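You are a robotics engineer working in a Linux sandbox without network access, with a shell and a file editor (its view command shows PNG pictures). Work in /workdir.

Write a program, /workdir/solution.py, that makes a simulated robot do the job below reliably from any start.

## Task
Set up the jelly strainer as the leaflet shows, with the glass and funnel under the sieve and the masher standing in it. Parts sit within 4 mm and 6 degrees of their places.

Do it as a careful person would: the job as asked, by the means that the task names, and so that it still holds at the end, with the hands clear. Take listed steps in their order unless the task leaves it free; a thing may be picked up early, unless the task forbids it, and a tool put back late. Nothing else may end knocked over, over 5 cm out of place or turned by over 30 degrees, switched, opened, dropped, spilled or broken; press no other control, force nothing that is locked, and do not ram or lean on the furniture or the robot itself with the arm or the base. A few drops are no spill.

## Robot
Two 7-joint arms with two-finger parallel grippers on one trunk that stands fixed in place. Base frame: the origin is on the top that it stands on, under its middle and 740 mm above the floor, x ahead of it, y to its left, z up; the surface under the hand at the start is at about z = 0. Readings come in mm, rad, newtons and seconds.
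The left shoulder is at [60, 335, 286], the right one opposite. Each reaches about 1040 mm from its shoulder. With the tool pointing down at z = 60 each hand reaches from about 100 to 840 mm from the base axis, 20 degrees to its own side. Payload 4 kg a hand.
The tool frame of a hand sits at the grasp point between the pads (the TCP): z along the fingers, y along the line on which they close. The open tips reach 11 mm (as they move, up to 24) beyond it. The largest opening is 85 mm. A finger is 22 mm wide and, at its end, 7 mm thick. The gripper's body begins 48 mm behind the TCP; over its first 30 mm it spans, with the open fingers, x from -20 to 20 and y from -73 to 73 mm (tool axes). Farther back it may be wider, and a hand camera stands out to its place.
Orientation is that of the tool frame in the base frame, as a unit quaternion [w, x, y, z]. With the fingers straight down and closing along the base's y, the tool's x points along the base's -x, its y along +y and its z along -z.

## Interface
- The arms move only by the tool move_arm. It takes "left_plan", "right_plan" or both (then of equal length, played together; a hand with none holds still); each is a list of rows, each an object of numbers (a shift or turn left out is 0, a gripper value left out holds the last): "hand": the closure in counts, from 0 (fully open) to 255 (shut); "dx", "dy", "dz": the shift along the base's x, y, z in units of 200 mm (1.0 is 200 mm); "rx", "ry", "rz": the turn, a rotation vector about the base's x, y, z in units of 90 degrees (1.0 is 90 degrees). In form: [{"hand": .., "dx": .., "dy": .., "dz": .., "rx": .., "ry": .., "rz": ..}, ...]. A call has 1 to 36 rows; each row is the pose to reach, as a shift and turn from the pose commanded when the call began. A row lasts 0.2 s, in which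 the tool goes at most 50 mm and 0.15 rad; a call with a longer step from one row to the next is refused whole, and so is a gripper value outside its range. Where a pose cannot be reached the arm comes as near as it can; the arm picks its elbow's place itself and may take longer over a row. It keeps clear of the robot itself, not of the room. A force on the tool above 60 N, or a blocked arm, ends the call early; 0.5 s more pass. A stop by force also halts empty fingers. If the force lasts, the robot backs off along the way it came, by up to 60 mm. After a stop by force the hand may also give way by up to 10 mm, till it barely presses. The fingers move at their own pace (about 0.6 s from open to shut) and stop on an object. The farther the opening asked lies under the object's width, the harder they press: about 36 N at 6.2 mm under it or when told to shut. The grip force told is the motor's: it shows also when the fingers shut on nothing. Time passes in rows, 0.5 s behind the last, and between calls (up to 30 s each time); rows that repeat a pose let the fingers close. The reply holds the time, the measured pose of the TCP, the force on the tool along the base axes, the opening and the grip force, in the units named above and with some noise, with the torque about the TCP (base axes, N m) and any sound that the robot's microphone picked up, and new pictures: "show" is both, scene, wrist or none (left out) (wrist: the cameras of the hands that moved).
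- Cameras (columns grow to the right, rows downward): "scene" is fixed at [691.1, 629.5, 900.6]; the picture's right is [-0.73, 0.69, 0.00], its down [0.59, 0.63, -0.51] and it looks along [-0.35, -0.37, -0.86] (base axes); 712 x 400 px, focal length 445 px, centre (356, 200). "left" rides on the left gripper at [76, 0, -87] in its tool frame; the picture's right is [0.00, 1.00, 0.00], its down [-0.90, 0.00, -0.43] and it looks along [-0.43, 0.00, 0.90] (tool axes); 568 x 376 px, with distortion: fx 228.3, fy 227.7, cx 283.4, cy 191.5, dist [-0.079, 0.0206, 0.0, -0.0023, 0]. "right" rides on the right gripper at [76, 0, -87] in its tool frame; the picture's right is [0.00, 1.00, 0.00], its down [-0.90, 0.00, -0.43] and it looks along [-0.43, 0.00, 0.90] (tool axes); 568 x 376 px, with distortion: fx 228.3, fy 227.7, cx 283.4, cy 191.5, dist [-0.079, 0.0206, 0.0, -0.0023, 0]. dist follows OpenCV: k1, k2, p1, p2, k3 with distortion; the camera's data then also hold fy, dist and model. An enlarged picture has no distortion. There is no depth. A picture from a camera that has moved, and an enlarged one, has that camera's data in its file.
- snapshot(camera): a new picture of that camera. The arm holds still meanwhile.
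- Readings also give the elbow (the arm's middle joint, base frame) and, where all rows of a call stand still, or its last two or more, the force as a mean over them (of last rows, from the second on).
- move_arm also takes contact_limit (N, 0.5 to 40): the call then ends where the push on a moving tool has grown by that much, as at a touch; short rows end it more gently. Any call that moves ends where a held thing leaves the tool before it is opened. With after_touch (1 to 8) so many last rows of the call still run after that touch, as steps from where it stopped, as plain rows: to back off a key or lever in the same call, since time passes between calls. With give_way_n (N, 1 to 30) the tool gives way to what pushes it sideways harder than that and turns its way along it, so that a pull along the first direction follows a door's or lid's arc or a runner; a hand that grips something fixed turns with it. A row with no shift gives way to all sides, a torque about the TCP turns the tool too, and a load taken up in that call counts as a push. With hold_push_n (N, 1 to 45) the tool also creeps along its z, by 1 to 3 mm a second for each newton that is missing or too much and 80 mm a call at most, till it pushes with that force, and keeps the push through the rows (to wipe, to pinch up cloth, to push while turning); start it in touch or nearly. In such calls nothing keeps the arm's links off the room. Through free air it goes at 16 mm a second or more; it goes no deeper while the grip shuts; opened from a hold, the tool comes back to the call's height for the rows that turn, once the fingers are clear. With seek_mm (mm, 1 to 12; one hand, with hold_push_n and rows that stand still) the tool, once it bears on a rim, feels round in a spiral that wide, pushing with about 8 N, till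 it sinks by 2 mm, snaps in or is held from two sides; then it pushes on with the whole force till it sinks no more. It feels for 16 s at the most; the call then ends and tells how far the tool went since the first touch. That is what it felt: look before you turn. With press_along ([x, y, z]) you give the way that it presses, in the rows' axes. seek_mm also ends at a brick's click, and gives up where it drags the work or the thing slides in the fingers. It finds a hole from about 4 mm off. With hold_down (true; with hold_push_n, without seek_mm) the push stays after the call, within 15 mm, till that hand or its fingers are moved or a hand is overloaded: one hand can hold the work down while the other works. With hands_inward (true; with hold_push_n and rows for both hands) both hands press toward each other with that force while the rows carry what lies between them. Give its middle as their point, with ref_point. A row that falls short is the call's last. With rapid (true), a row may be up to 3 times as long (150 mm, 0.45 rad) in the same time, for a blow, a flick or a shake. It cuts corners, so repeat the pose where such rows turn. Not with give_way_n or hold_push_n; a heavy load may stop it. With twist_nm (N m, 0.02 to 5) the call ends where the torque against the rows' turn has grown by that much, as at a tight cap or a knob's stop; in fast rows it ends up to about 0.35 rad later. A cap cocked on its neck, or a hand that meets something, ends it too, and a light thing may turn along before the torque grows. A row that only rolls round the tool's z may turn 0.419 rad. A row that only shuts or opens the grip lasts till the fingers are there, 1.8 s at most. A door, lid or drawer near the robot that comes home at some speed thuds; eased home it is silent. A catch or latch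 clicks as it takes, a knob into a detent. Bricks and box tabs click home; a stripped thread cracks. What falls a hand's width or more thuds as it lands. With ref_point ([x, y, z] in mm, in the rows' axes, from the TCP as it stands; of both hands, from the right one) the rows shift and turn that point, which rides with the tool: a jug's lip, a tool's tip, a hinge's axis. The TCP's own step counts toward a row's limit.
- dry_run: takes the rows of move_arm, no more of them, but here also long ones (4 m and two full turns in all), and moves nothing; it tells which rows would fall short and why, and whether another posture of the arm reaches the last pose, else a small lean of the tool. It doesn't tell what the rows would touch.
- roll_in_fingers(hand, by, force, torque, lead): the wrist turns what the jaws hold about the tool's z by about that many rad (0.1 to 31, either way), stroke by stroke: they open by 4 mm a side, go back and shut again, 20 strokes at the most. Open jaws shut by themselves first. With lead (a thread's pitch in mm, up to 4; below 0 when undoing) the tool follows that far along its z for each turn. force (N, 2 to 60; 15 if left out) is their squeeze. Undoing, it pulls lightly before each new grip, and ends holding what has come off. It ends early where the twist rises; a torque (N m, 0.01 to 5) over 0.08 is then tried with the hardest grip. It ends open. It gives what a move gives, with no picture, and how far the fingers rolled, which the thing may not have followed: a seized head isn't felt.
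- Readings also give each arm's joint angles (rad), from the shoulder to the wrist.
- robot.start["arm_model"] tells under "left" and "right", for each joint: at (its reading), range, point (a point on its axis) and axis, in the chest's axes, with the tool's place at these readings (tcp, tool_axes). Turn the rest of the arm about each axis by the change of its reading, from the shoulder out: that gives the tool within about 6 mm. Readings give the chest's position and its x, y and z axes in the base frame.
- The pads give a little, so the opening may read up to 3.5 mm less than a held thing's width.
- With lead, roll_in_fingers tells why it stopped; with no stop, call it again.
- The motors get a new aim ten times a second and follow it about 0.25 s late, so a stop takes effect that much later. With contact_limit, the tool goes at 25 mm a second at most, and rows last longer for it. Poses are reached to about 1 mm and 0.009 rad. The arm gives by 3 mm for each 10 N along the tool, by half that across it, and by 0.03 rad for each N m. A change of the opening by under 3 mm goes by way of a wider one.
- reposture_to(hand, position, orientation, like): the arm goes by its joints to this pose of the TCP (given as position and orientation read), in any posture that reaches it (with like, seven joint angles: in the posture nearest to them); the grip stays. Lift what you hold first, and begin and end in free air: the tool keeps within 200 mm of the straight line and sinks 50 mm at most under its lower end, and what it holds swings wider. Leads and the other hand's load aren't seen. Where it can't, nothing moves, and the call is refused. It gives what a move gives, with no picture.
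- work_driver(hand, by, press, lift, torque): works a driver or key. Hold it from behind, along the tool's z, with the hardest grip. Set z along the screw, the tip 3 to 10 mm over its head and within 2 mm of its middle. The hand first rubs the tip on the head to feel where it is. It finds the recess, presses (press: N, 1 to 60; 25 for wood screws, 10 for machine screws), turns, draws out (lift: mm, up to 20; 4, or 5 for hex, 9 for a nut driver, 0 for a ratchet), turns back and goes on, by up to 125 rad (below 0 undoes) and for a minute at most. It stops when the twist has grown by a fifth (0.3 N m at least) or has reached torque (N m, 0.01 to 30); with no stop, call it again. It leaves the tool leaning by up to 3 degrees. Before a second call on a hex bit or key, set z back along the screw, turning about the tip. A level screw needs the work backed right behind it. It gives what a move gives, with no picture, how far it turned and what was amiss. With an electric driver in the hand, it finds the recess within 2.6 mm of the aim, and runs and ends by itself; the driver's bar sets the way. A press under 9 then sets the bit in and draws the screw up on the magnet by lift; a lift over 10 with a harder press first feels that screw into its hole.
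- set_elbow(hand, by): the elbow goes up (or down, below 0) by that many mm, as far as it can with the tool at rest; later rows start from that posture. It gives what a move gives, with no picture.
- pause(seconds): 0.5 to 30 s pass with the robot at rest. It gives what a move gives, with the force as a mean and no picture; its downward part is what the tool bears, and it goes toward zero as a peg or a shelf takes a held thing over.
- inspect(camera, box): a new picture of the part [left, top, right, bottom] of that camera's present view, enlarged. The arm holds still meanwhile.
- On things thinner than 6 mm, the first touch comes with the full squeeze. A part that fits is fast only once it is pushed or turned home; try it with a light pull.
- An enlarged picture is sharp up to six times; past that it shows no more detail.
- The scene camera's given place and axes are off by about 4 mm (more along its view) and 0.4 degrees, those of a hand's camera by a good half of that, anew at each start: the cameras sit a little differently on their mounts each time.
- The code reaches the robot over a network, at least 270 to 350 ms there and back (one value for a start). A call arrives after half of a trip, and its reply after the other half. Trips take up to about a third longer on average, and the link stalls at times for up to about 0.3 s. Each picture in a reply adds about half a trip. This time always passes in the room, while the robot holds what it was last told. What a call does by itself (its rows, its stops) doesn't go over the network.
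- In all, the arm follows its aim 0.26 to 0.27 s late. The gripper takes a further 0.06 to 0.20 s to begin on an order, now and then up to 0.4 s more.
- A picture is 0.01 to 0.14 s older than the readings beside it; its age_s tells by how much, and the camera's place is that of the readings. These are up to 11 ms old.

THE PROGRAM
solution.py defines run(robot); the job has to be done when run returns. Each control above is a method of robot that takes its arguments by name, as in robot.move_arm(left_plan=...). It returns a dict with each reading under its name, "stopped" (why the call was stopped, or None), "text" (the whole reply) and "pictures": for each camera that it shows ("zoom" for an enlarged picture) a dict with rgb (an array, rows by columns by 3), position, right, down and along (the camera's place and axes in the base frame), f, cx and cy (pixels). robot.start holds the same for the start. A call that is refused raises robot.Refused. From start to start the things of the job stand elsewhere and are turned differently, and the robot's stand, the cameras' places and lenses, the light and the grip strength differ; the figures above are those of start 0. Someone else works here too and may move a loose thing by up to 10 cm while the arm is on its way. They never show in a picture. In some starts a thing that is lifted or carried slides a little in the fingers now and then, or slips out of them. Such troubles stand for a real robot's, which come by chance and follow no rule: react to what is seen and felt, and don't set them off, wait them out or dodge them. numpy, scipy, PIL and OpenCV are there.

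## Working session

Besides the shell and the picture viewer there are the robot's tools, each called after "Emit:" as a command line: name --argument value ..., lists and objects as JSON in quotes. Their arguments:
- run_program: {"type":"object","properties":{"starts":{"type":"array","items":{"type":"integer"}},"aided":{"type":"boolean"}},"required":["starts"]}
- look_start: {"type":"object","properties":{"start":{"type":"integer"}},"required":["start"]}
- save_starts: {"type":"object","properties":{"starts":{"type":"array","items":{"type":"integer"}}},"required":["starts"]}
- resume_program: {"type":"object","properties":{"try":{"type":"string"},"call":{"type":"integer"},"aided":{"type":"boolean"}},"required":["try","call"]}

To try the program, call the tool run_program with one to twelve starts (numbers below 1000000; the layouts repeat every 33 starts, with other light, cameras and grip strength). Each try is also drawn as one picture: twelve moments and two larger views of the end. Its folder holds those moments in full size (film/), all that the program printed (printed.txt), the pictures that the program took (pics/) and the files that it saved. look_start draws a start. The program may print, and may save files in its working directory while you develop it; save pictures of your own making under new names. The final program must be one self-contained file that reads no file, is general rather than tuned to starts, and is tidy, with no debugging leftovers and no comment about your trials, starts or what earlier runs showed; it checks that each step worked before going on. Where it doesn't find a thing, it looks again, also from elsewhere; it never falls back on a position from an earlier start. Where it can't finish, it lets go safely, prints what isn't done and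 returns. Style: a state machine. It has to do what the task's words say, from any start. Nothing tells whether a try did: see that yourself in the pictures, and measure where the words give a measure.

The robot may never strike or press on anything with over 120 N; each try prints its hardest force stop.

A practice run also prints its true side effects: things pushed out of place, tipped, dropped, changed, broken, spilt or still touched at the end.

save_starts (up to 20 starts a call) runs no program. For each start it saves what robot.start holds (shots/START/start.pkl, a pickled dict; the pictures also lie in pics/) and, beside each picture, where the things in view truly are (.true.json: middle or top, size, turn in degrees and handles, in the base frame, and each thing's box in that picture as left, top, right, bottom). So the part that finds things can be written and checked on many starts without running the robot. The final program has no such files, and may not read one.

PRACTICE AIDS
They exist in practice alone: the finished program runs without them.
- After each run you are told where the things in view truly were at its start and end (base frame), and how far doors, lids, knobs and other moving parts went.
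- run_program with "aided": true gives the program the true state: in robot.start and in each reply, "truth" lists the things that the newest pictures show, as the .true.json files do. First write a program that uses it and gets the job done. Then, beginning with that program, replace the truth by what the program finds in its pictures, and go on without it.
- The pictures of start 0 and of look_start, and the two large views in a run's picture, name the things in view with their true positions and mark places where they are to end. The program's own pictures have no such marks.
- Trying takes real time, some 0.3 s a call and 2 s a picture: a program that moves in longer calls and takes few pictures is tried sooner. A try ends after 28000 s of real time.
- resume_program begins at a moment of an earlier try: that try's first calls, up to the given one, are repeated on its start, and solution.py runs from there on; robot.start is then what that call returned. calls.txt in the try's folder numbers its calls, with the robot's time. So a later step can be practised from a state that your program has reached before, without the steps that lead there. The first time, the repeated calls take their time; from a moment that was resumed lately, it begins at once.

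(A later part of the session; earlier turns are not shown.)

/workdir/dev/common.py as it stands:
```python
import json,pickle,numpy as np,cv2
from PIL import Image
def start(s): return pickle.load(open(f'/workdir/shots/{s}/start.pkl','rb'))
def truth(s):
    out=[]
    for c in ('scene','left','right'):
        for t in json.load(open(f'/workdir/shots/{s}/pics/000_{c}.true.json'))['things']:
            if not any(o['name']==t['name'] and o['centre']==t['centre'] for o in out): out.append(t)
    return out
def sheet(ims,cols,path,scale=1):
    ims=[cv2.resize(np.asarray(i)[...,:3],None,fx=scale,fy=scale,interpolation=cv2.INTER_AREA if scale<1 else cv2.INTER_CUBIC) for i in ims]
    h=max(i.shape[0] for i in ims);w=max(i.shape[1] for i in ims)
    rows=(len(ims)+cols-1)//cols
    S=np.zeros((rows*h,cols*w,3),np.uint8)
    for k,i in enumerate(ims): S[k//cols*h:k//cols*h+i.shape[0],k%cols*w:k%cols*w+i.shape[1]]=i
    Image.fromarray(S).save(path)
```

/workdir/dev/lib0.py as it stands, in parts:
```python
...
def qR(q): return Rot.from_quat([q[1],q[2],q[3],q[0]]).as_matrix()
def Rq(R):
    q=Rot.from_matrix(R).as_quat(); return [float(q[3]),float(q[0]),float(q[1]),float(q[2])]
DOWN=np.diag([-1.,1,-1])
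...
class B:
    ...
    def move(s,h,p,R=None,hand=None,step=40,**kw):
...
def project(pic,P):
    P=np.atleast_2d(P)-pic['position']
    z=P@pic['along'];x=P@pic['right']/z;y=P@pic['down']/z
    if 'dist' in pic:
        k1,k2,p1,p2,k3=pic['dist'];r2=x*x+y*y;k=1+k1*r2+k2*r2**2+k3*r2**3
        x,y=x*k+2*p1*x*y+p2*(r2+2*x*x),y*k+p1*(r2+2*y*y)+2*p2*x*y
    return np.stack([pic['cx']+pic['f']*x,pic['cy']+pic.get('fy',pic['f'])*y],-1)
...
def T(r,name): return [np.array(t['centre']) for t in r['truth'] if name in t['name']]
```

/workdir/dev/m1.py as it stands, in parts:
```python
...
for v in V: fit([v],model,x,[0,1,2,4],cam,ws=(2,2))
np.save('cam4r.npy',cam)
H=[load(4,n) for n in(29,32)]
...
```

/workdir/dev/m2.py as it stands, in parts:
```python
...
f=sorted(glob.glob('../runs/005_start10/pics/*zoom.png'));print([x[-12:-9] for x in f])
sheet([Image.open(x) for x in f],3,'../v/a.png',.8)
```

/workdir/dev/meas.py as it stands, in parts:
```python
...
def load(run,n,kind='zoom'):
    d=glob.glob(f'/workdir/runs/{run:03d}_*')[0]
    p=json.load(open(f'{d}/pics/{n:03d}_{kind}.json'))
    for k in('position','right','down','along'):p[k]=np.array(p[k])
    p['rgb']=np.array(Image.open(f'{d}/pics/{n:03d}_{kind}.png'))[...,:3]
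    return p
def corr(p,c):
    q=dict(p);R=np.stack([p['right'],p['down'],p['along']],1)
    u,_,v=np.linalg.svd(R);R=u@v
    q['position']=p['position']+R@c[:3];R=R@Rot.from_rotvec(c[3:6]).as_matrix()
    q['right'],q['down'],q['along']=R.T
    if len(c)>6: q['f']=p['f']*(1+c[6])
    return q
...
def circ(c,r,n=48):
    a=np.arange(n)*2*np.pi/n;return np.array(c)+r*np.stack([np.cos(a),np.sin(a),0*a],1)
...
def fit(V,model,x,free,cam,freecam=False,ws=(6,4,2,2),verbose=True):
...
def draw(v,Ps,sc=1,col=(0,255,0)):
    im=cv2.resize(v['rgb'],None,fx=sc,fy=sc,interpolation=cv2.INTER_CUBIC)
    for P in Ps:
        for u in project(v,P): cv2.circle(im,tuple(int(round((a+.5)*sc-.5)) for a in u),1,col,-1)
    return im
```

View /workdir/v/a.png

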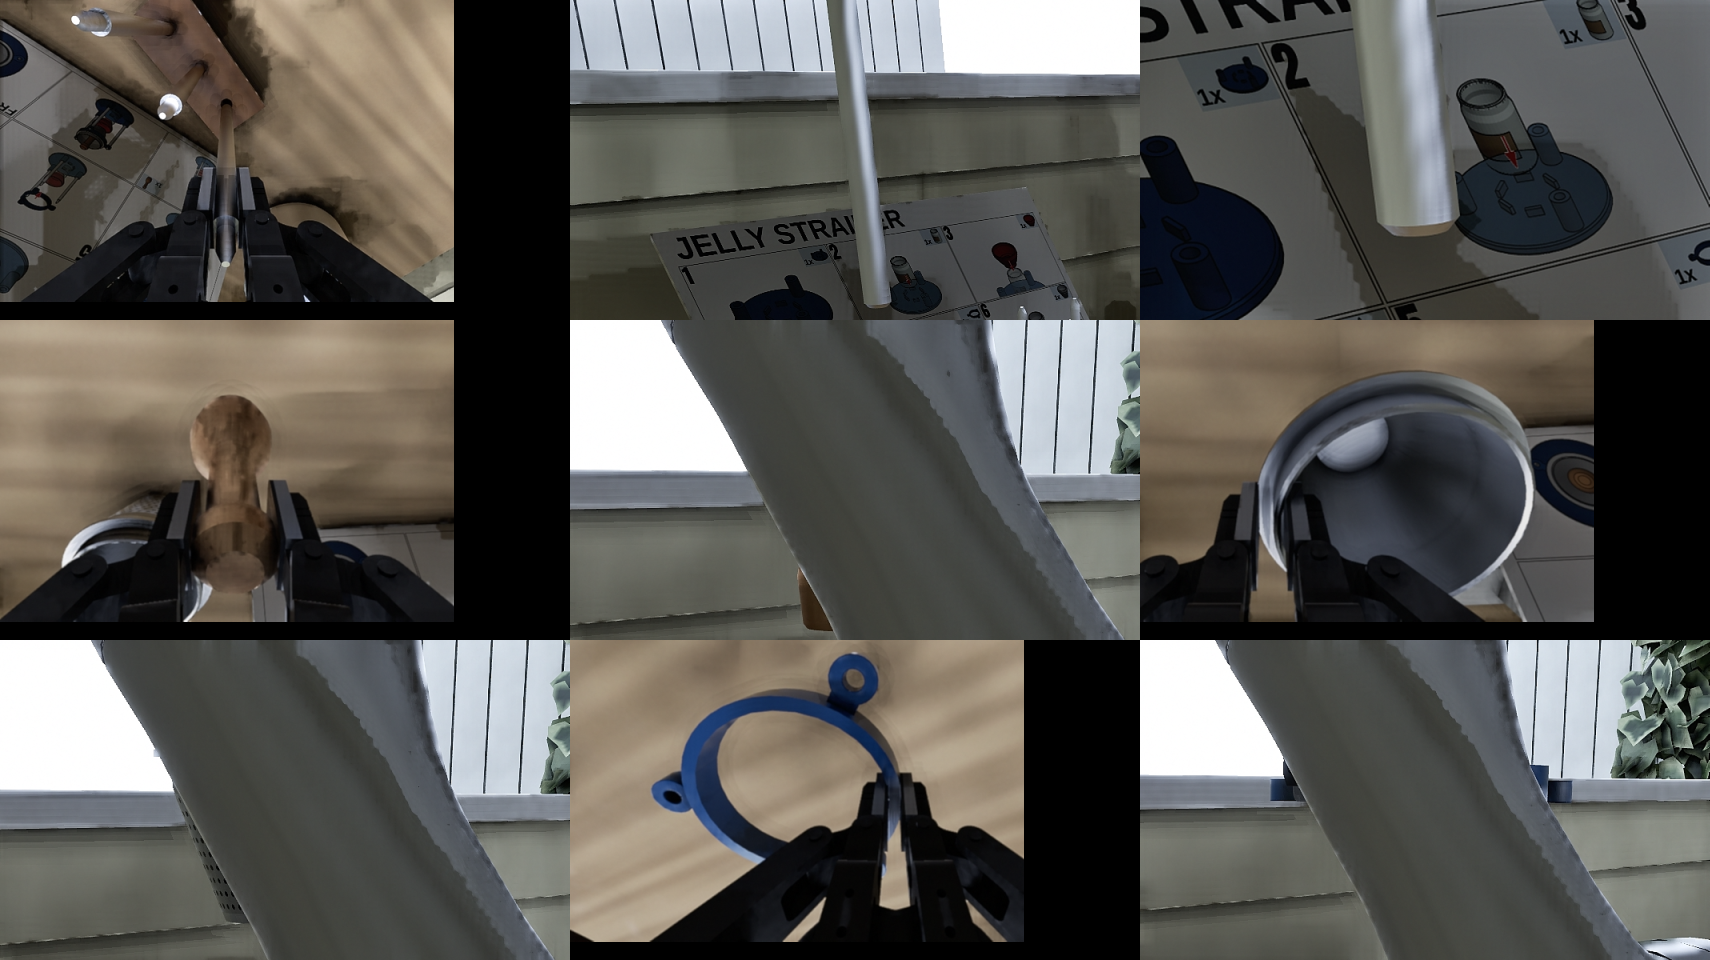

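```bash
cd /workdir/dev; cat > m3.py <<'E'
from meas import *
np.set_printoptions(precision=2,suppress=True,linewidth=150)
def side(p,c,half,z0,z1,res):
    c=np.array([c[0],c[1],0.]);d=c-p['position'];d[2]=0;d/=np.linalg.norm(d);e=np.array([d[1],-d[0],0])
    g=np.arange(-half,half,res);z=np.arange(z1,z0,-res);G,Z=np.meshgrid(g,z)
    P=c+G.reshape(-1,1)*e+Z.reshape(-1,1)*[0,0,1]
    uv=project(p,P).reshape(*G.shape,2).astype(np.float32)
    im=cv2.remap(p['rgb'],uv[...,0],uv[...,1],cv2.INTER_CUBIC);o=im.copy()
    for a in range(-half,half+1,10): cv2.line(o,(int((a+half)/res),0),(int((a+half)/res),len(z)),(0,255,0),1)
    for a in range(z0,z1+1,10): cv2.line(o,(0,int((z1-a)/res)),(len(g),int((z1-a)/res)),(0,255,0),1)
    im=cv2.addWeighted(im,.75,o,.25,0)
    for a in range(z0,z1+1,10):cv2.putText(im,str(a),(0,int((z1-a)/res)),0,.4,(255,255,0))
    return im
a=[side(load(3,6),[528,9],70,-10,130,.25),side(load(3,6),[416,77],40,-10,130,.25),side(load(3,5),[126,466],50,-10,130,.25),side(load(3,4),[202,339],40,-10,130,.25),side(load(3,3),[432,353],20,140,210,.125)]
Image.fromarray(np.concatenate(a,1)).save('../v/a.png')
cam=np.load('cam4r.npy')
H=[load(4,n) for n in(29,32)]
def hm(x):
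    out=[]
    for k in range(3):
        a=x[2]+k*2*np.pi/3;c=[x[0]+x[3]*np.cos(a),x[1]+x[3]*np.sin(a),x[4]]
        out+=[circ(c,x[5],24),circ(c,x[6],24)]
    return out+[circ([x[0],x[1],x[7]],x[8],96),circ([x[0],x[1],x[7]],x[9],96)]
x,_=fit(H,hm,[186,-148,np.pi/2,70,10,4.4,11,16,56,49],[0,1,2],cam);fit(H,hm,x,list(range(10)),cam,ws=(3,2,2))
def rings(x): return [circ([x[0],x[1],x[i+1]],x[i],96) for i in range(2,len(x),2)]
def go(name,ns,x,cam):
    V=[load(4,n) for n in ns];print(name)
    x,cam=fit(V,rings,x,[0,1],cam,freecam=not cam.any(),ws=(10,6,4),verbose=False)
    x,_=fit(V,rings,x,list(range(len(x))),cam,ws=(5,4,3,2,2))
    return [draw(corr(V[0],cam),rings(x))]
ims=go('sieve',(37,40),[271,-305,49,84,46.5,84,54.5,72,23,3],cam)+go('masher',(45,48),[407,-85,9.5,122,14.8,117],cam)+go('glass',(63,65),[312,198,26,78,23.5,78],np.zeros(6))+go('funnel',(70,73),[230,332,40,46,37,46,18,12],np.zeros(6))
sheet(ims,4,'../v/b.png',.85)
E
python3 m3.py
```

```text
x [ 185.69 -148.31    1.58   70.     10.      4.4    11.     16.     56.     49.  ] cam [-1.32  0.3  -2.17] [ 0.08  0.11 -0.02] [] mad 0.4854246389569415
x [ 185.56 -148.47    1.58   70.37    9.54    4.59   10.97   15.53   56.2    49.39] cam [-1.32  0.3  -2.17] [ 0.08  0.11 -0.02] [] mad 0.27180716305429076
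sieve
x [ 270.86 -303.54   48.01   83.55   47.78   80.37   55.07   71.54   22.2     3.63] cam [-1.32  0.3  -2.17] [ 0.08  0.11 -0.02] [] mad 0.48495856984142227
masher
x [407.13 -84.06   8.98 122.03  14.95 115.92] cam [-1.32  0.3  -2.17] [ 0.08  0.11 -0.02] [] mad 0.045055221629592114
glass
x [312.64 197.35  26.06  77.42  24.15  80.86] cam [-0.21  5.54 -3.02] [ 1.44 -0.26 -0.05] [] mad 0.7558875205942254
funnel
x [231.27 333.35  40.07  45.78  37.02  45.84  17.83  12.71] cam [-1.7  11.91  0.79] [ 2.77 -0.09 -0.  ] [] mad 0.5156627621728873
```

View /workdir/v/a.png

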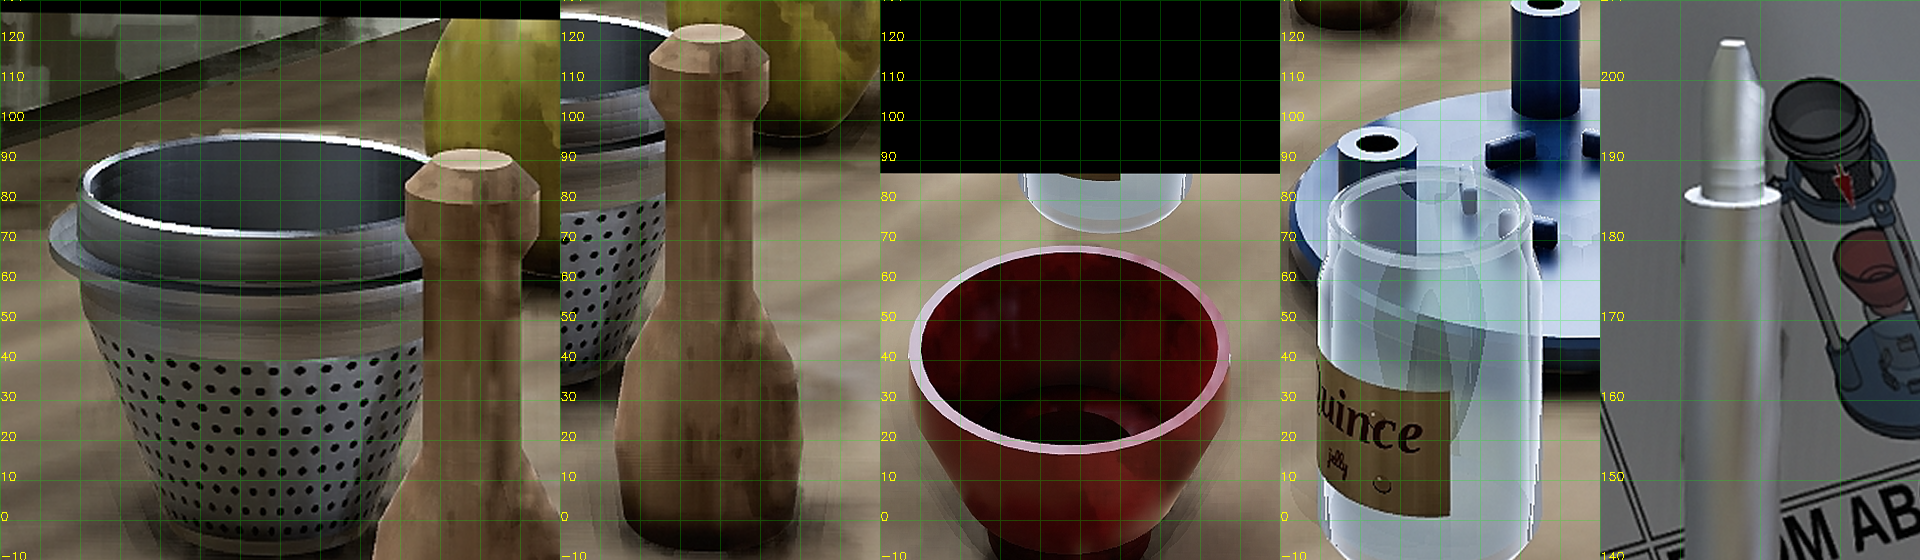

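View /workdir/v/b.png

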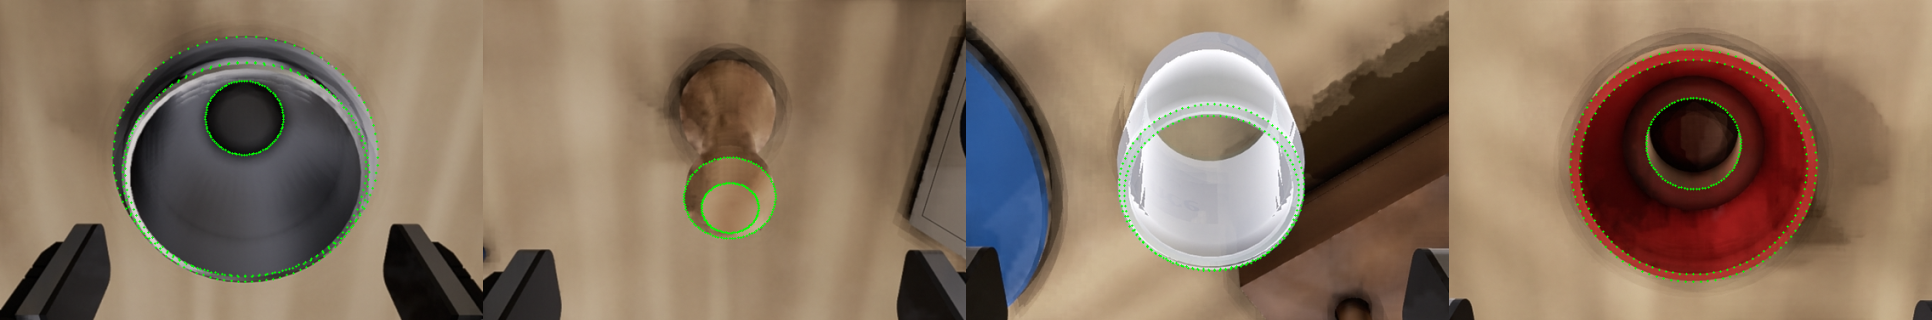

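```bash
cd /workdir/dev; cat > ik0.py <<'E'
from common import *
from lib0 import *
import re
np.set_printoptions(precision=3,suppress=True,linewidth=150)
class Kin:
    def __init__(s,d,h):
        m=d['arm_model'][h];c=np.array(d['chest position'])
        s.q0=np.array(m['at']);s.P=np.array(m['point'])+c;s.A=np.array(m['axis']);s.A/=np.linalg.norm(s.A,axis=1)[:,None]
        s.t=np.array(m['tcp'])+c;s.R=np.array(m['tool_axes']).T;s.lim=np.array(m['range'])
    def fk(s,q):
        R=np.eye(3);t=np.zeros(3);P=[];A=[]
        Rs=Rot.from_rotvec(s.A*(q-s.q0)[:,None]).as_matrix()
        for i in range(7):
            P.append(R@s.P[i]+t);A.append(R@s.A[i])
            t=t+R@(s.P[i]-Rs[i]@s.P[i]);R=R@Rs[i]
        return R@s.t+t,R@s.R,np.array(P),np.array(A)
    def follow(s,q,p1,R1,k=0,q_ref=None):
        q=q.copy();p0,R0,_,_=s.fk(q);rv=Rot.from_matrix(R1@R0.T).as_rotvec()
        n=int(max(1,np.ceil(np.linalg.norm(p1-p0)/20),np.ceil(np.linalg.norm(rv)/.07)))
        for i in range(1,n+1):
            pt=p0+(p1-p0)*i/n;Rt=Rot.from_rotvec(rv*i/n).as_matrix()@R0
            for _ in range(2):
                p,R,P,A=s.fk(q);J=np.r_[np.cross(A,p-P).T/1000,A.T]
                e=np.r_[(pt-p)/1000,Rot.from_matrix(Rt@R.T).as_rotvec()]
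                q+=J.T@np.linalg.solve(J@J.T+1e-5*np.eye(6),e)
        return q
if __name__=='__main__':
  for run,st in(('004_start7',7),):
    d=start(st);K={h:Kin(d,h) for h in('left','right')};Q={h:np.array(d[h+'_joint angles']) for h in K}
    for l in open(f'../runs/{run}/printed.txt'):
        m=re.match(r'(left|right) to .* at (\[.*?\]) .*(\[.*\])',l)
        if not m: continue
        h=m[1];p=np.array(eval(m[2]));q=np.array(eval(m[3]));pf,Rf,_,_=K[h].fk(q)
        qp=K[h].follow(Q[h],pf,Rf)
        print(h,(pf-p).round(1),'dq',(q-Q[h]).round(2),'err',(qp-q).round(2));Q[h]=q
E
python3 ik0.py | head -32
```

```text
left [ 0.   0.4 -0. ] dq [-1.39  0.72 -1.66 -0.19  0.73  0.31 -0.14] err [ 1.02 -0.57  1.97  0.03 -0.76 -0.3   0.82]
right [ 0.2 -0.4 -0.5] dq [ 0.42  0.01  0.03  0.05  0.32 -0.21 -0.49] err [ 0. -0.  0.  0. -0. -0.  0.]
right [-0.2 -0.1 -0.5] dq [ 0.13  0.03  0.27 -0.15 -0.4   0.23 -1.32] err [ 0. -0.  0.  0. -0. -0.  0.]
right [-0.4  0.1 -0.2] dq [ 0.2  -0.03  0.31  0.01 -0.12 -0.01 -1.45] err [ 0. -0.  0.  0. -0. -0.  0.]
right [ 0.2 -0.5  0.2] dq [ 0.6   0.07  0.32  0.76  1.56 -0.55 -1.62] err [-0.03 -0.   -0.03 -0.    0.    0.01  0.  ]
right [-0.5 -0.4 -0.1] dq [-0.71 -0.06 -0.49 -0.76 -1.5   0.55  1.56] err [ 0.16 -0.02  0.24  0.01 -0.09 -0.    0.08]
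right [-0.6 -0.   0.2] dq [ 0.29  0.04 -0.04  0.38  0.05 -0.41 -0.38] err [-0.    0.   -0.01 -0.    0.    0.   -0.  ]
right [-0.1 -0.3 -0.4] dq [-0.23  0.19 -0.37  0.09  0.32 -0.14  1.26] err [ 0.01 -0.    0.01  0.   -0.01 -0.    0.01]
right [-0.2 -0.1 -0.3] dq [-0.26  0.08 -0.5  -0.1   0.2   0.32  1.38] err [ 0. -0.  0.  0. -0. -0.  0.]
right [-0.6  0.1  0. ] dq [-0.02  0.25 -0.14  0.1   0.29  0.01  0.8 ] err [ 0. -0.  0.  0. -0. -0.  0.]
right [-0.2 -0.5 -0.1] dq [-0.05 -0.16 -0.16 -0.22 -0.19  0.26  0.14] err [-0.  0. -0.  0.  0.  0. -0.]
right [-0.2 -0.2 -0.3] dq [-0.69 -1.07  0.46  0.53 -1.04 -0.31 -1.31] err [-0.08 -0.04 -0.03 -0.   -0.04  0.02  0.07]
right [-0.6 -0.5 -0.3] dq [-1.21 -0.22 -1.21  0.38 -0.65 -0.68  0.67] err [-0.06  0.03 -0.08  0.    0.05 -0.04 -0.06]
right [-0.1 -0.2 -0.1] dq [ 0.42 -0.15  0.66 -0.08  0.06  0.43 -1.5 ] err [-0.  0. -0.  0.  0. -0. -0.]
right [-0.6 -0.  -0.2] dq [ 0.38  0.07  0.52 -0.3   0.35  0.43 -0.27] err [ 0.  0. -0. -0.  0. -0. -0.]
right [ 0.3 -0.1  0.4] dq [ 0.38  0.4   0.67  0.04  0.43 -0.22  1.69] err [-0.02 -0.   -0.02 -0.   -0.    0.    0.01]
right [0.1 0.3 0. ] dq [ 0.07  0.3  -0.07  0.29  0.17 -0.56 -0.25] err [-0.02  0.   -0.02 -0.    0.    0.   -0.  ]
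right [-0.3 -0.1  0. ] dq [ 0.03 -0.16  0.09 -0.1  -0.11  0.24 -1.42] err [-0.02  0.   -0.02 -0.   -0.    0.    0.  ]
right [-0.6 -0.3 -0.3] dq [-0.06 -0.14  0.   -0.19 -0.05  0.32  0.08] err [ 0.05  0.    0.04  0.    0.01 -0.   -0.01]
right [ 0.5 -0.5  0.2] dq [ 0.44  0.59 -0.35 -0.56  0.34  0.08  0.68] err [-0.01  0.   -0.02 -0.    0.01  0.   -0.01]
right [-0.6  0.1 -0.2] dq [ 0.04  0.11  0.03  0.17  0.1  -0.24 -0.1 ] err [ 0.01 -0.01  0.02  0.   -0.01 -0.    0.01]
right [-0.5 -0.2  0.3] dq [ 0.24 -0.15  0.37 -0.07 -0.26  0.1  -1.31] err [-0.01  0.   -0.01 -0.    0.01  0.   -0.01]
right [ 0.  -0.4  0.3] dq [-1.18 -0.21 -0.53  0.06  0.01  0.19  3.78] err [ 0.13 -0.02  0.16  0.   -0.03 -0.    0.04]
left [-0.2 -0.4 -0.4] dq [-0.02  0.07  0.05  0.2   0.06 -0.16 -0.07] err [ 0.  0. -0.  0.  0.  0. -0.]
left [-0.3 -0.3 -0.2] dq [ 0.7  -0.47  0.56  0.05 -0.47 -0.32 -1.77] err [-0.    0.   -0.01 -0.    0.01  0.   -0.01]
left [-0.3  0.2 -0.2] dq [ 0.05  0.05  0.05  0.1   0.05 -0.12 -0.05] err [-0.    0.   -0.01 -0.    0.    0.   -0.  ]
left [-0.3  0.6 -0. ] dq [ 0.21 -0.17  0.36 -0.11 -0.22  0.1  -1.32] err [-0.01  0.   -0.02 -0.    0.01  0.   -0.01]
left [0.1 0.1 0.2] dq [ 0.    0.    0.    0.01  0.   -0.01 -0.  ] err [-0.  0. -0. -0.  0.  0. -0.]
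left [-0.   0.2 -0. ] dq [-0.16 -0.24 -0.23  0.19 -0.17 -0.03  1.53] err [ 0.  0.  0.  0.  0. -0. -0.]
left [0.3 0.5 0. ] dq [ 0.15  0.58 -0.22  0.35  0.75 -0.42  1.4 ] err [ 0.02 -0.03  0.04  0.   -0.04 -0.03  0.04]
left [0.8 0.1 0.1] dq [ 0.09 -0.32  0.28 -0.08 -0.47  0.01 -1.04] err [ 0. -0.  0.  0. -0. -0.  0.]
left [ 0.1  0.1 -0. ] dq [-0.2  -0.27 -0.02 -0.27 -0.29  0.41  0.36] err [-0.02 -0.   -0.02 -0.   -0.    0.    0.  ]
```

```bash
cd /workdir; cat dev/lib0.py > solution.py; sed -n '/^class Kin/,/^if __name__/p' dev/ik0.py | head -n -1 >> solution.py; cat >> solution.py <<'E'
import time
def run(robot):
    np.set_printoptions(precision=2,suppress=True,linewidth=150)
    b=B(robot);h='right';t0=time.time()
    K=Kin(robot.start,h)
    def mv(d,n=1,hold=0,**kw):
        d=np.array(d,float)
        rows=[dict(zip(('dx','dy','dz'),map(float,d*min(i,n)/n/200))) for i in range(1,n+1+hold)]
        t=time.time();r=robot.move_arm(right_plan=rows,**kw);b.p[h]=b.p[h]+d;b.last=r
        print(d,n,'err',np.array(r[h+'_position'])-b.p[h],np.degrees(Rot.from_matrix(qR(r[h+'_orientation'])@b.R[h].T).as_rotvec()),r['time'],round(time.time()-t,1),r['stopped'],r[h+'_contact_force'])
        return r
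    b.move(h,[400,-200,200],DOWN)
    mv([0,0,0]);mv([0,0,0])
    for i in range(5): mv([.4,0,0])
    for i in range(5): mv([-.4,0,0])
    for i in range(4): mv([0,.4,0])
    for i in range(4): mv([0,0,-10],2)
    for i in range(3): mv([0,0,10],2)
    for i in range(3): mv([0,0,-10],2,contact_limit=5)
    for i in range(2): mv([50,0,0],2);mv([-50,0,0],2)
    for i in range(2): mv([50,0,0],2,3);mv([-50,0,0],2,3)
    mv([0,0,-130],4)
    r=mv([0,0,-40],8,contact_limit=4);print([l for l in r['text'].split('\n') if 'left' not in l])
    mv([0,0,0],3);mv([0,0,10],2)
    r=mv([0,0,-20],20,contact_limit=2);mv([0,0,0],3)
    mv([0,0,300],8)
    for q in ([0.3,0.3,0.3,1.6,0.,1.2,-1.],[1.0,0.2,-0.5,1.7,0.2,1.0,2.],[.5,-0.2,0,1.9,0.,1.4,0.]):
        p,R,_,_=K.fk(np.array(q));t=time.time()
        try:
            r=robot.reposture_to(hand=h,position=list(map(float,p)),orientation=Rq(R),like=q)
            print(p,r[h+'_position'],q,r[h+'_joint angles'],r['time'],time.time()-t,r['stopped'],[k for k in r if k not in robot.start])
        except robot.Refused as e: print('ref',e)
    for k in range(2):
        t=time.time();r=robot.snapshot(camera='right');print(time.time()-t,r.keys())
        t=time.time();r=robot.inspect(camera='right',box=[200,130,300,200]);print(time.time()-t,r.keys())
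    t=time.time();print(robot.dry_run(right_plan=[dict(dx=0.1),dict(dx=-1.2,dy=1,dz=-1),dict(dx=-1.5,dy=1,dz=-1.5)])['text'],time.time()-t)
    print(robot.dry_run(right_plan=[dict(dx=0.1)]))
E
```

```text
(no output)
```

Emit:
run_program --starts '[7]'

```text
start 7: the program ran to its end; ended at 88 s after 51 calls; force stops 0; side effects: none; picture: runs/006_start7/film.png
truly, at the start (base frame, mm): strainer foot middle [241.0, 59.0, 24.0], turned -89.0 degrees; strainer leg middle [414.0, 294.0, 107.0], turned -95.0 degrees; strainer leg middle [409.0, 244.0, 107.0], turned -95.0 degrees; strainer leg middle [405.0, 194.0, 107.0], turned -95.0 degrees; jelly glass middle [312.0, 198.0, 39.0], turned 0.0 degrees; jam funnel middle [230.0, 332.0, 23.0], turned 51.0 degrees; sieve hoop middle [185.0, -136.0, 8.0], turned 0.0 degrees; cone sieve middle [271.0, -305.0, 42.0], turned 90.0 degrees; wooden masher middle [407.0, -85.0, 61.0], turned 115.0 degrees; leg block middle [410.0, 244.0, 19.0], turned -95.0 degrees; leaflet middle [632.0, 39.0, 133.0], turned -96.0 degrees; windfall quince middle [603.0, -376.0, 42.0], turned -90.0 degrees; windfall quince middle [521.0, -461.0, 42.0], turned 10.0 degrees
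truly, at the end (base frame, mm): strainer foot middle [241.0, 59.0, 24.0], turned -89.0 degrees; strainer leg middle [414.0, 294.0, 107.0], turned -95.0 degrees; strainer leg middle [409.0, 244.0, 107.0], turned -95.0 degrees; strainer leg middle [405.0, 194.0, 107.0], turned -95.0 degrees; jelly glass middle [312.0, 198.0, 39.0], turned 0.0 degrees; jam funnel middle [230.0, 332.0, 23.0], turned 51.0 degrees; sieve hoop middle [185.0, -136.0, 8.0], turned 0.0 degrees; cone sieve middle [271.0, -305.0, 42.0], turned 90.0 degrees; wooden masher middle [407.0, -85.0, 61.0], turned 115.0 degrees; leg block middle [410.0, 244.0, 19.0], turned -95.0 degrees; leaflet middle [632.0, 39.0, 133.0], turned -96.0 degrees
s was asked; the commanded pose now lies on the row's line, as far along as the tool got [0.2, 0.3, 1.4]
['time: 47.7', 'right_position: [399.6, -197.9, 11.1]', 'right_orientation: [0.0, 0.0, 1.0, 0.0]', 'right_contact_force: [0.2, 0.3, 1.4]', 'right_ft_torque: [-0.01, 0.0, 0.01]', 'right_gripper_width: 85.3', 'right_grip_force: 0.6', 'right_joint angles: [0.103, 0.709, -0.367, 2.126, 0.621, 0.412, 2.173]', 'right_elbow: [331.2, -307.8, 606.9]', "right joints allow a turn about the tool's z of: [6.283, -1.396]", 'chest position: [-0.1, -0.1, 285.7]', 'chest axes: [[1.0, 0.0, 0.0], [0.0, 1.0, 0.0], [0.0, 0.0, 1.0]]', "stopped in row 6 (right hand): the force on the tool changed by as much as was asked; the commanded pose now lies on the row's line, as far along as the tool got"]
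[0. 0. 0.] 3 err [-0.3  0.5 21.1] [0. 0. 0.] 49.2 1.3 None [-0.7, -0.3, 0.2]
[ 0.  0. 10.] 2 err [-0.1  0.3 20.7] [0. 0. 0.] 50.5 1.9 None [-0.1, -1.0, -0.6]
[  0.   0. -20.] 20 err [-0.7  0.5 31. ] [0. 0. 0.] 53.6 2.2 stopped in row 11 (right hand): the force on the tool changed by as much as was asked; the commanded pose now lies on the row's line, as far along as the tool got [-0.1, 0.7, -0.3]
[0. 0. 0.] 3 err [-0.7  0.4 31. ] [0. 0. 0.] 55.0 1.1 None [-0.3, -0.3, -0.1]
[  0.   0. 300.] 8 err [-1.6  1.9 31.3] [ 0.11 -0.23  0.  ] 57.5 2.7 None [-0.3, -0.2, -0.3]
[ 497.9  -323.03  281.22] [497.6, -323.0, 281.0] [0.3, 0.3, 0.3, 1.6, 0.0, 1.2, -1.0] [0.279, 0.297, 0.267, 1.602, 0.016, 1.197, -1.016] 69.0 7.693877696990967 None []
[146.76 115.14 307.98] [147.1, 114.9, 308.4] [1.0, 0.2, -0.5, 1.7, 0.2, 1.0, 2.0] [0.979, 0.201, -0.522, 1.702, 0.204, 0.997, 1.993] 78.6 8.424459457397461 None []
[ 270.67 -213.41  348.38] [270.5, -213.4, 348.4] [0.5, -0.2, 0, 1.9, 0.0, 1.4, 0.0] [0.478, -0.204, -0.019, 1.902, -0.002, 1.396, 0.007] 85.5 5.528495788574219 None []
1.6700489521026611 dict_keys(['stopped', 'text', 'taken', 'pictures'])
1.0900201797485352 dict_keys(['stopped', 'text', '5.29 times; it has an f, cx and cy of its own', 'pictures'])
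1.0350654125213623 dict_keys(['stopped', 'text', 'taken', 'pictures'])
0.9293365478515625 dict_keys(['stopped', 'text', '5.29 times; it has an f, cx and cy of its own', 'pictures'])
right hand would fall short: row 3 (row 3: the arm would meet the robot's body; short by 114.0 mm and 0.0 rad; no clear posture reaches the last pose from here) 0.9866316318511963
{'stopped': None, 'text': 'every row is in reach', 'every row is in reach': '', 'pictures': {}}
```

```bash
cd /workdir; head -37 runs/006*/printed.txt | cut -c1-130
```

```text
right to [ 400. -200.  200.] at [399.9, -199.2, 198.9] None [-0.171, 0.34, -0.688, 1.916, 0.258, 0.974, 2.506]
[0. 0. 0.] 1 err [ 0.   0.8 -1.3] [0. 0. 0.] 2.6 0.9 None [-0.5, 0.4, -0.7]
[0. 0. 0.] 1 err [ 0.   0.8 -1.2] [0. 0. 0.] 3.7 0.9 None [0.4, -0.3, 0.5]
[0.4 0.  0. ] 1 err [ 0.5  1.3 -1.5] [0. 0. 0.] 4.7 0.9 None [-0.3, 0.1, -0.3]
[0.4 0.  0. ] 1 err [ 0.5  0.7 -0.2] [0. 0. 0.] 5.8 0.7 None [-0.1, 0.1, 0.1]
[0.4 0.  0. ] 1 err [ 0.8  0.  -0.2] [0. 0. 0.] 6.9 1.6 None [-0.7, 0.3, 0.1]
[0.4 0.  0. ] 1 err [ 0.4  0.  -0.3] [0. 0. 0.] 7.9 0.9 None [-0.4, -0.4, 0.2]
[0.4 0.  0. ] 1 err [ 0.   0.  -0.3] [0. 0. 0.] 9.0 0.9 None [-0.3, -0.2, 0.2]
[-0.4  0.   0. ] 1 err [ 0.4  0.  -0.3] [0. 0. 0.] 10.1 0.9 None [0.7, 0.5, 0.1]
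[-0.4  0.   0. ] 1 err [-0.6  0.1 -0.4] [0. 0. 0.] 11.1 0.9 None [0.7, 0.1, -0.5]
[-0.4  0.   0. ] 1 err [-0.2  0.1 -0.5] [0. 0. 0.] 12.2 1.6 None [-1.1, 0.1, -0.1]
[-0.4  0.   0. ] 1 err [ 0.2  0.1 -0.5] [0. 0. 0.] 13.3 0.8 None [0.4, -0.7, 0.5]
[-0.4  0.   0. ] 1 err [-0.8  0.2 -0.2] [0. 0. 0.] 14.3 0.9 None [0.0, 0.7, -0.1]
[0.  0.4 0. ] 1 err [-0.2  0.1 -0.3] [0. 0. 0.] 15.4 0.9 None [-0.1, 0.5, 0.1]
[0.  0.4 0. ] 1 err [-0.2 -0.3 -0.2] [0. 0. 0.] 16.5 0.8 None [-0.4, 0.2, 0.3]
[0.  0.4 0. ] 1 err [-0.8  0.4 -0.6] [0. 0. 0.] 17.5 1.2 None [-0.7, 0.2, 0.1]
[0.  0.4 0. ] 1 err [-0.8 -0.1 -0.5] [0. 0. 0.] 18.6 1.1 None [0.0, -0.6, -0.2]
[  0.   0. -10.] 2 err [-1.6  0.5 -0.6] [0.   0.   0.11] 19.9 1.2 None [-0.4, 0.5, -0.1]
[  0.   0. -10.] 2 err [-0.3 -0.1  0.2] [0. 0. 0.] 21.1 1.0 None [-0.5, 0.1, 0.2]
[  0.   0. -10.] 2 err [-0.6  0.5 -0.2] [0. 0. 0.] 22.4 1.0 None [0.2, 0.3, 0.4]
[  0.   0. -10.] 2 err [-0.8  0.3  0. ] [0. 0. 0.] 23.7 1.8 None [0.4, -0.5, -0.2]
[ 0.  0. 10.] 2 err [-1.1 -0.   0.1] [0. 0. 0.] 25.0 0.8 None [0.5, -1.3, -0.2]
[ 0.  0. 10.] 2 err [ 0.  -0.2 -0.6] [0. 0. 0.] 26.2 1.4 None [-0.8, -0.8, 0.4]
[ 0.  0. 10.] 2 err [ 0.2 -0.5 -0.7] [0. 0. 0.] 27.7 1.4 None [0.0, 0.7, -1.0]
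[  0.   0. -10.] 2 err [ 0.3 -0.3 -1.1] [0. 0. 0.] 28.9 1.7 None [-0.3, 0.5, -0.2]
[  0.   0. -10.] 2 err [-0.3  0.3 -0.4] [0. 0. 0.] 30.2 1.0 None [-0.3, 1.2, 0.3]
[  0.   0. -10.] 2 err [-0.2  0.1  0.1] [0. 0. 0.] 31.5 0.8 None [-0.2, 0.7, -0.7]
[50.  0.  0.] 2 err [ 0.3 -0.5  0.2] [0.   0.11 0.  ] 32.7 0.7 None [0.7, 0.1, 0.3]
[-50.   0.   0.] 2 err [ 0.  -0.7 -1.2] [ 0.   -0.23  0.  ] 34.0 1.4 None [0.7, -0.1, 0.4]
[50.  0.  0.] 2 err [ 1.5  1.4 -2.3] [0.   0.23 0.  ] 35.3 0.8 None [0.4, 1.1, 0.5]
[-50.   0.   0.] 2 err [-1.1 -0.4 -1.4] [ 0.   -0.23  0.  ] 36.5 1.1 None [-0.7, -0.4, 0.2]
[50.  0.  0.] 2 err [-0.2  0.2 -0.6] [0. 0. 0.] 38.4 1.4 None [-0.1, 0.5, -0.1]
[-50.   0.   0.] 2 err [ 1.1  1.  -0.2] [0. 0. 0.] 40.3 2.1 None [-0.3, 0.3, 0.0]
[50.  0.  0.] 2 err [-1.2  1.4  0. ] [0. 0. 0.] 42.2 1.6 None [0.8, 0.4, 0.1]
[-50.   0.   0.] 2 err [-0.6 -0.4  0.1] [0. 0. 0.] 44.0 1.6 None [-0.2, -0.7, 0.1]
[   0.    0. -130.] 4 err [-0.3  0.6 -0.5] [0.   0.11 0.  ] 45.7 1.7 None [-0.9, -0.5, -0.4]
[  0.   0. -40.] 8 err [-0.4  0.5 21.1] [0. 0. 0.] 47.7 1.7 stopped in row 6 (right hand): the force on the tool changed by as muc
```

```bash
cd /workdir/dev; cat > m4.py <<'E'
from meas import *
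from ik0 import Kin
HAND=[((0,0,-105),45),((0,0,-150),45),((0,0,-200),45),((0,0,-250),48),((0,0,-310),55),((82,0,-99),31),((50,0,-125),25),((55,22,-165),28),((55,-22,-165),28),((0,50,-60),25),((0,-50,-60),25),((0,48,0),12),((0,-48,0),12)]
ims=[]
for s in (10,2,3,11,4,7):
    d=start(s);p=d['pictures']['scene'];im=p['rgb'].copy()
    def sph(c,r,col):
        u=project(p,np.array(c,float))[0];z=(np.array(c)-p['position'])@p['along']
        if z>50: cv2.circle(im,(int(u[0]),int(u[1])),int(p['f']*r/z),col,1)
    for h in('left','right'):
        K=Kin(d,h);t,R,P,A=K.fk(K.q0)
        for c,r in HAND: sph(t+R@c,r,(0,255,0))
        for c in (P[0]*[1,1,0],P[0],P[1],P[2],P[3],P[4]): sph(c,55,(255,255,0))
    for z in range(0,900,100): sph([0,0,z],5,(255,0,255));sph([-100,0,z],5,(0,255,255))
    for x in range(-100,101,50): sph([x,0,0],3,(255,0,0));sph([0,x,0],3,(255,0,0))
    ims.append(im)
sheet(ims,2,'../v/a.png',1.1)
E
python3 m4.py
```

```text
(no output)
```

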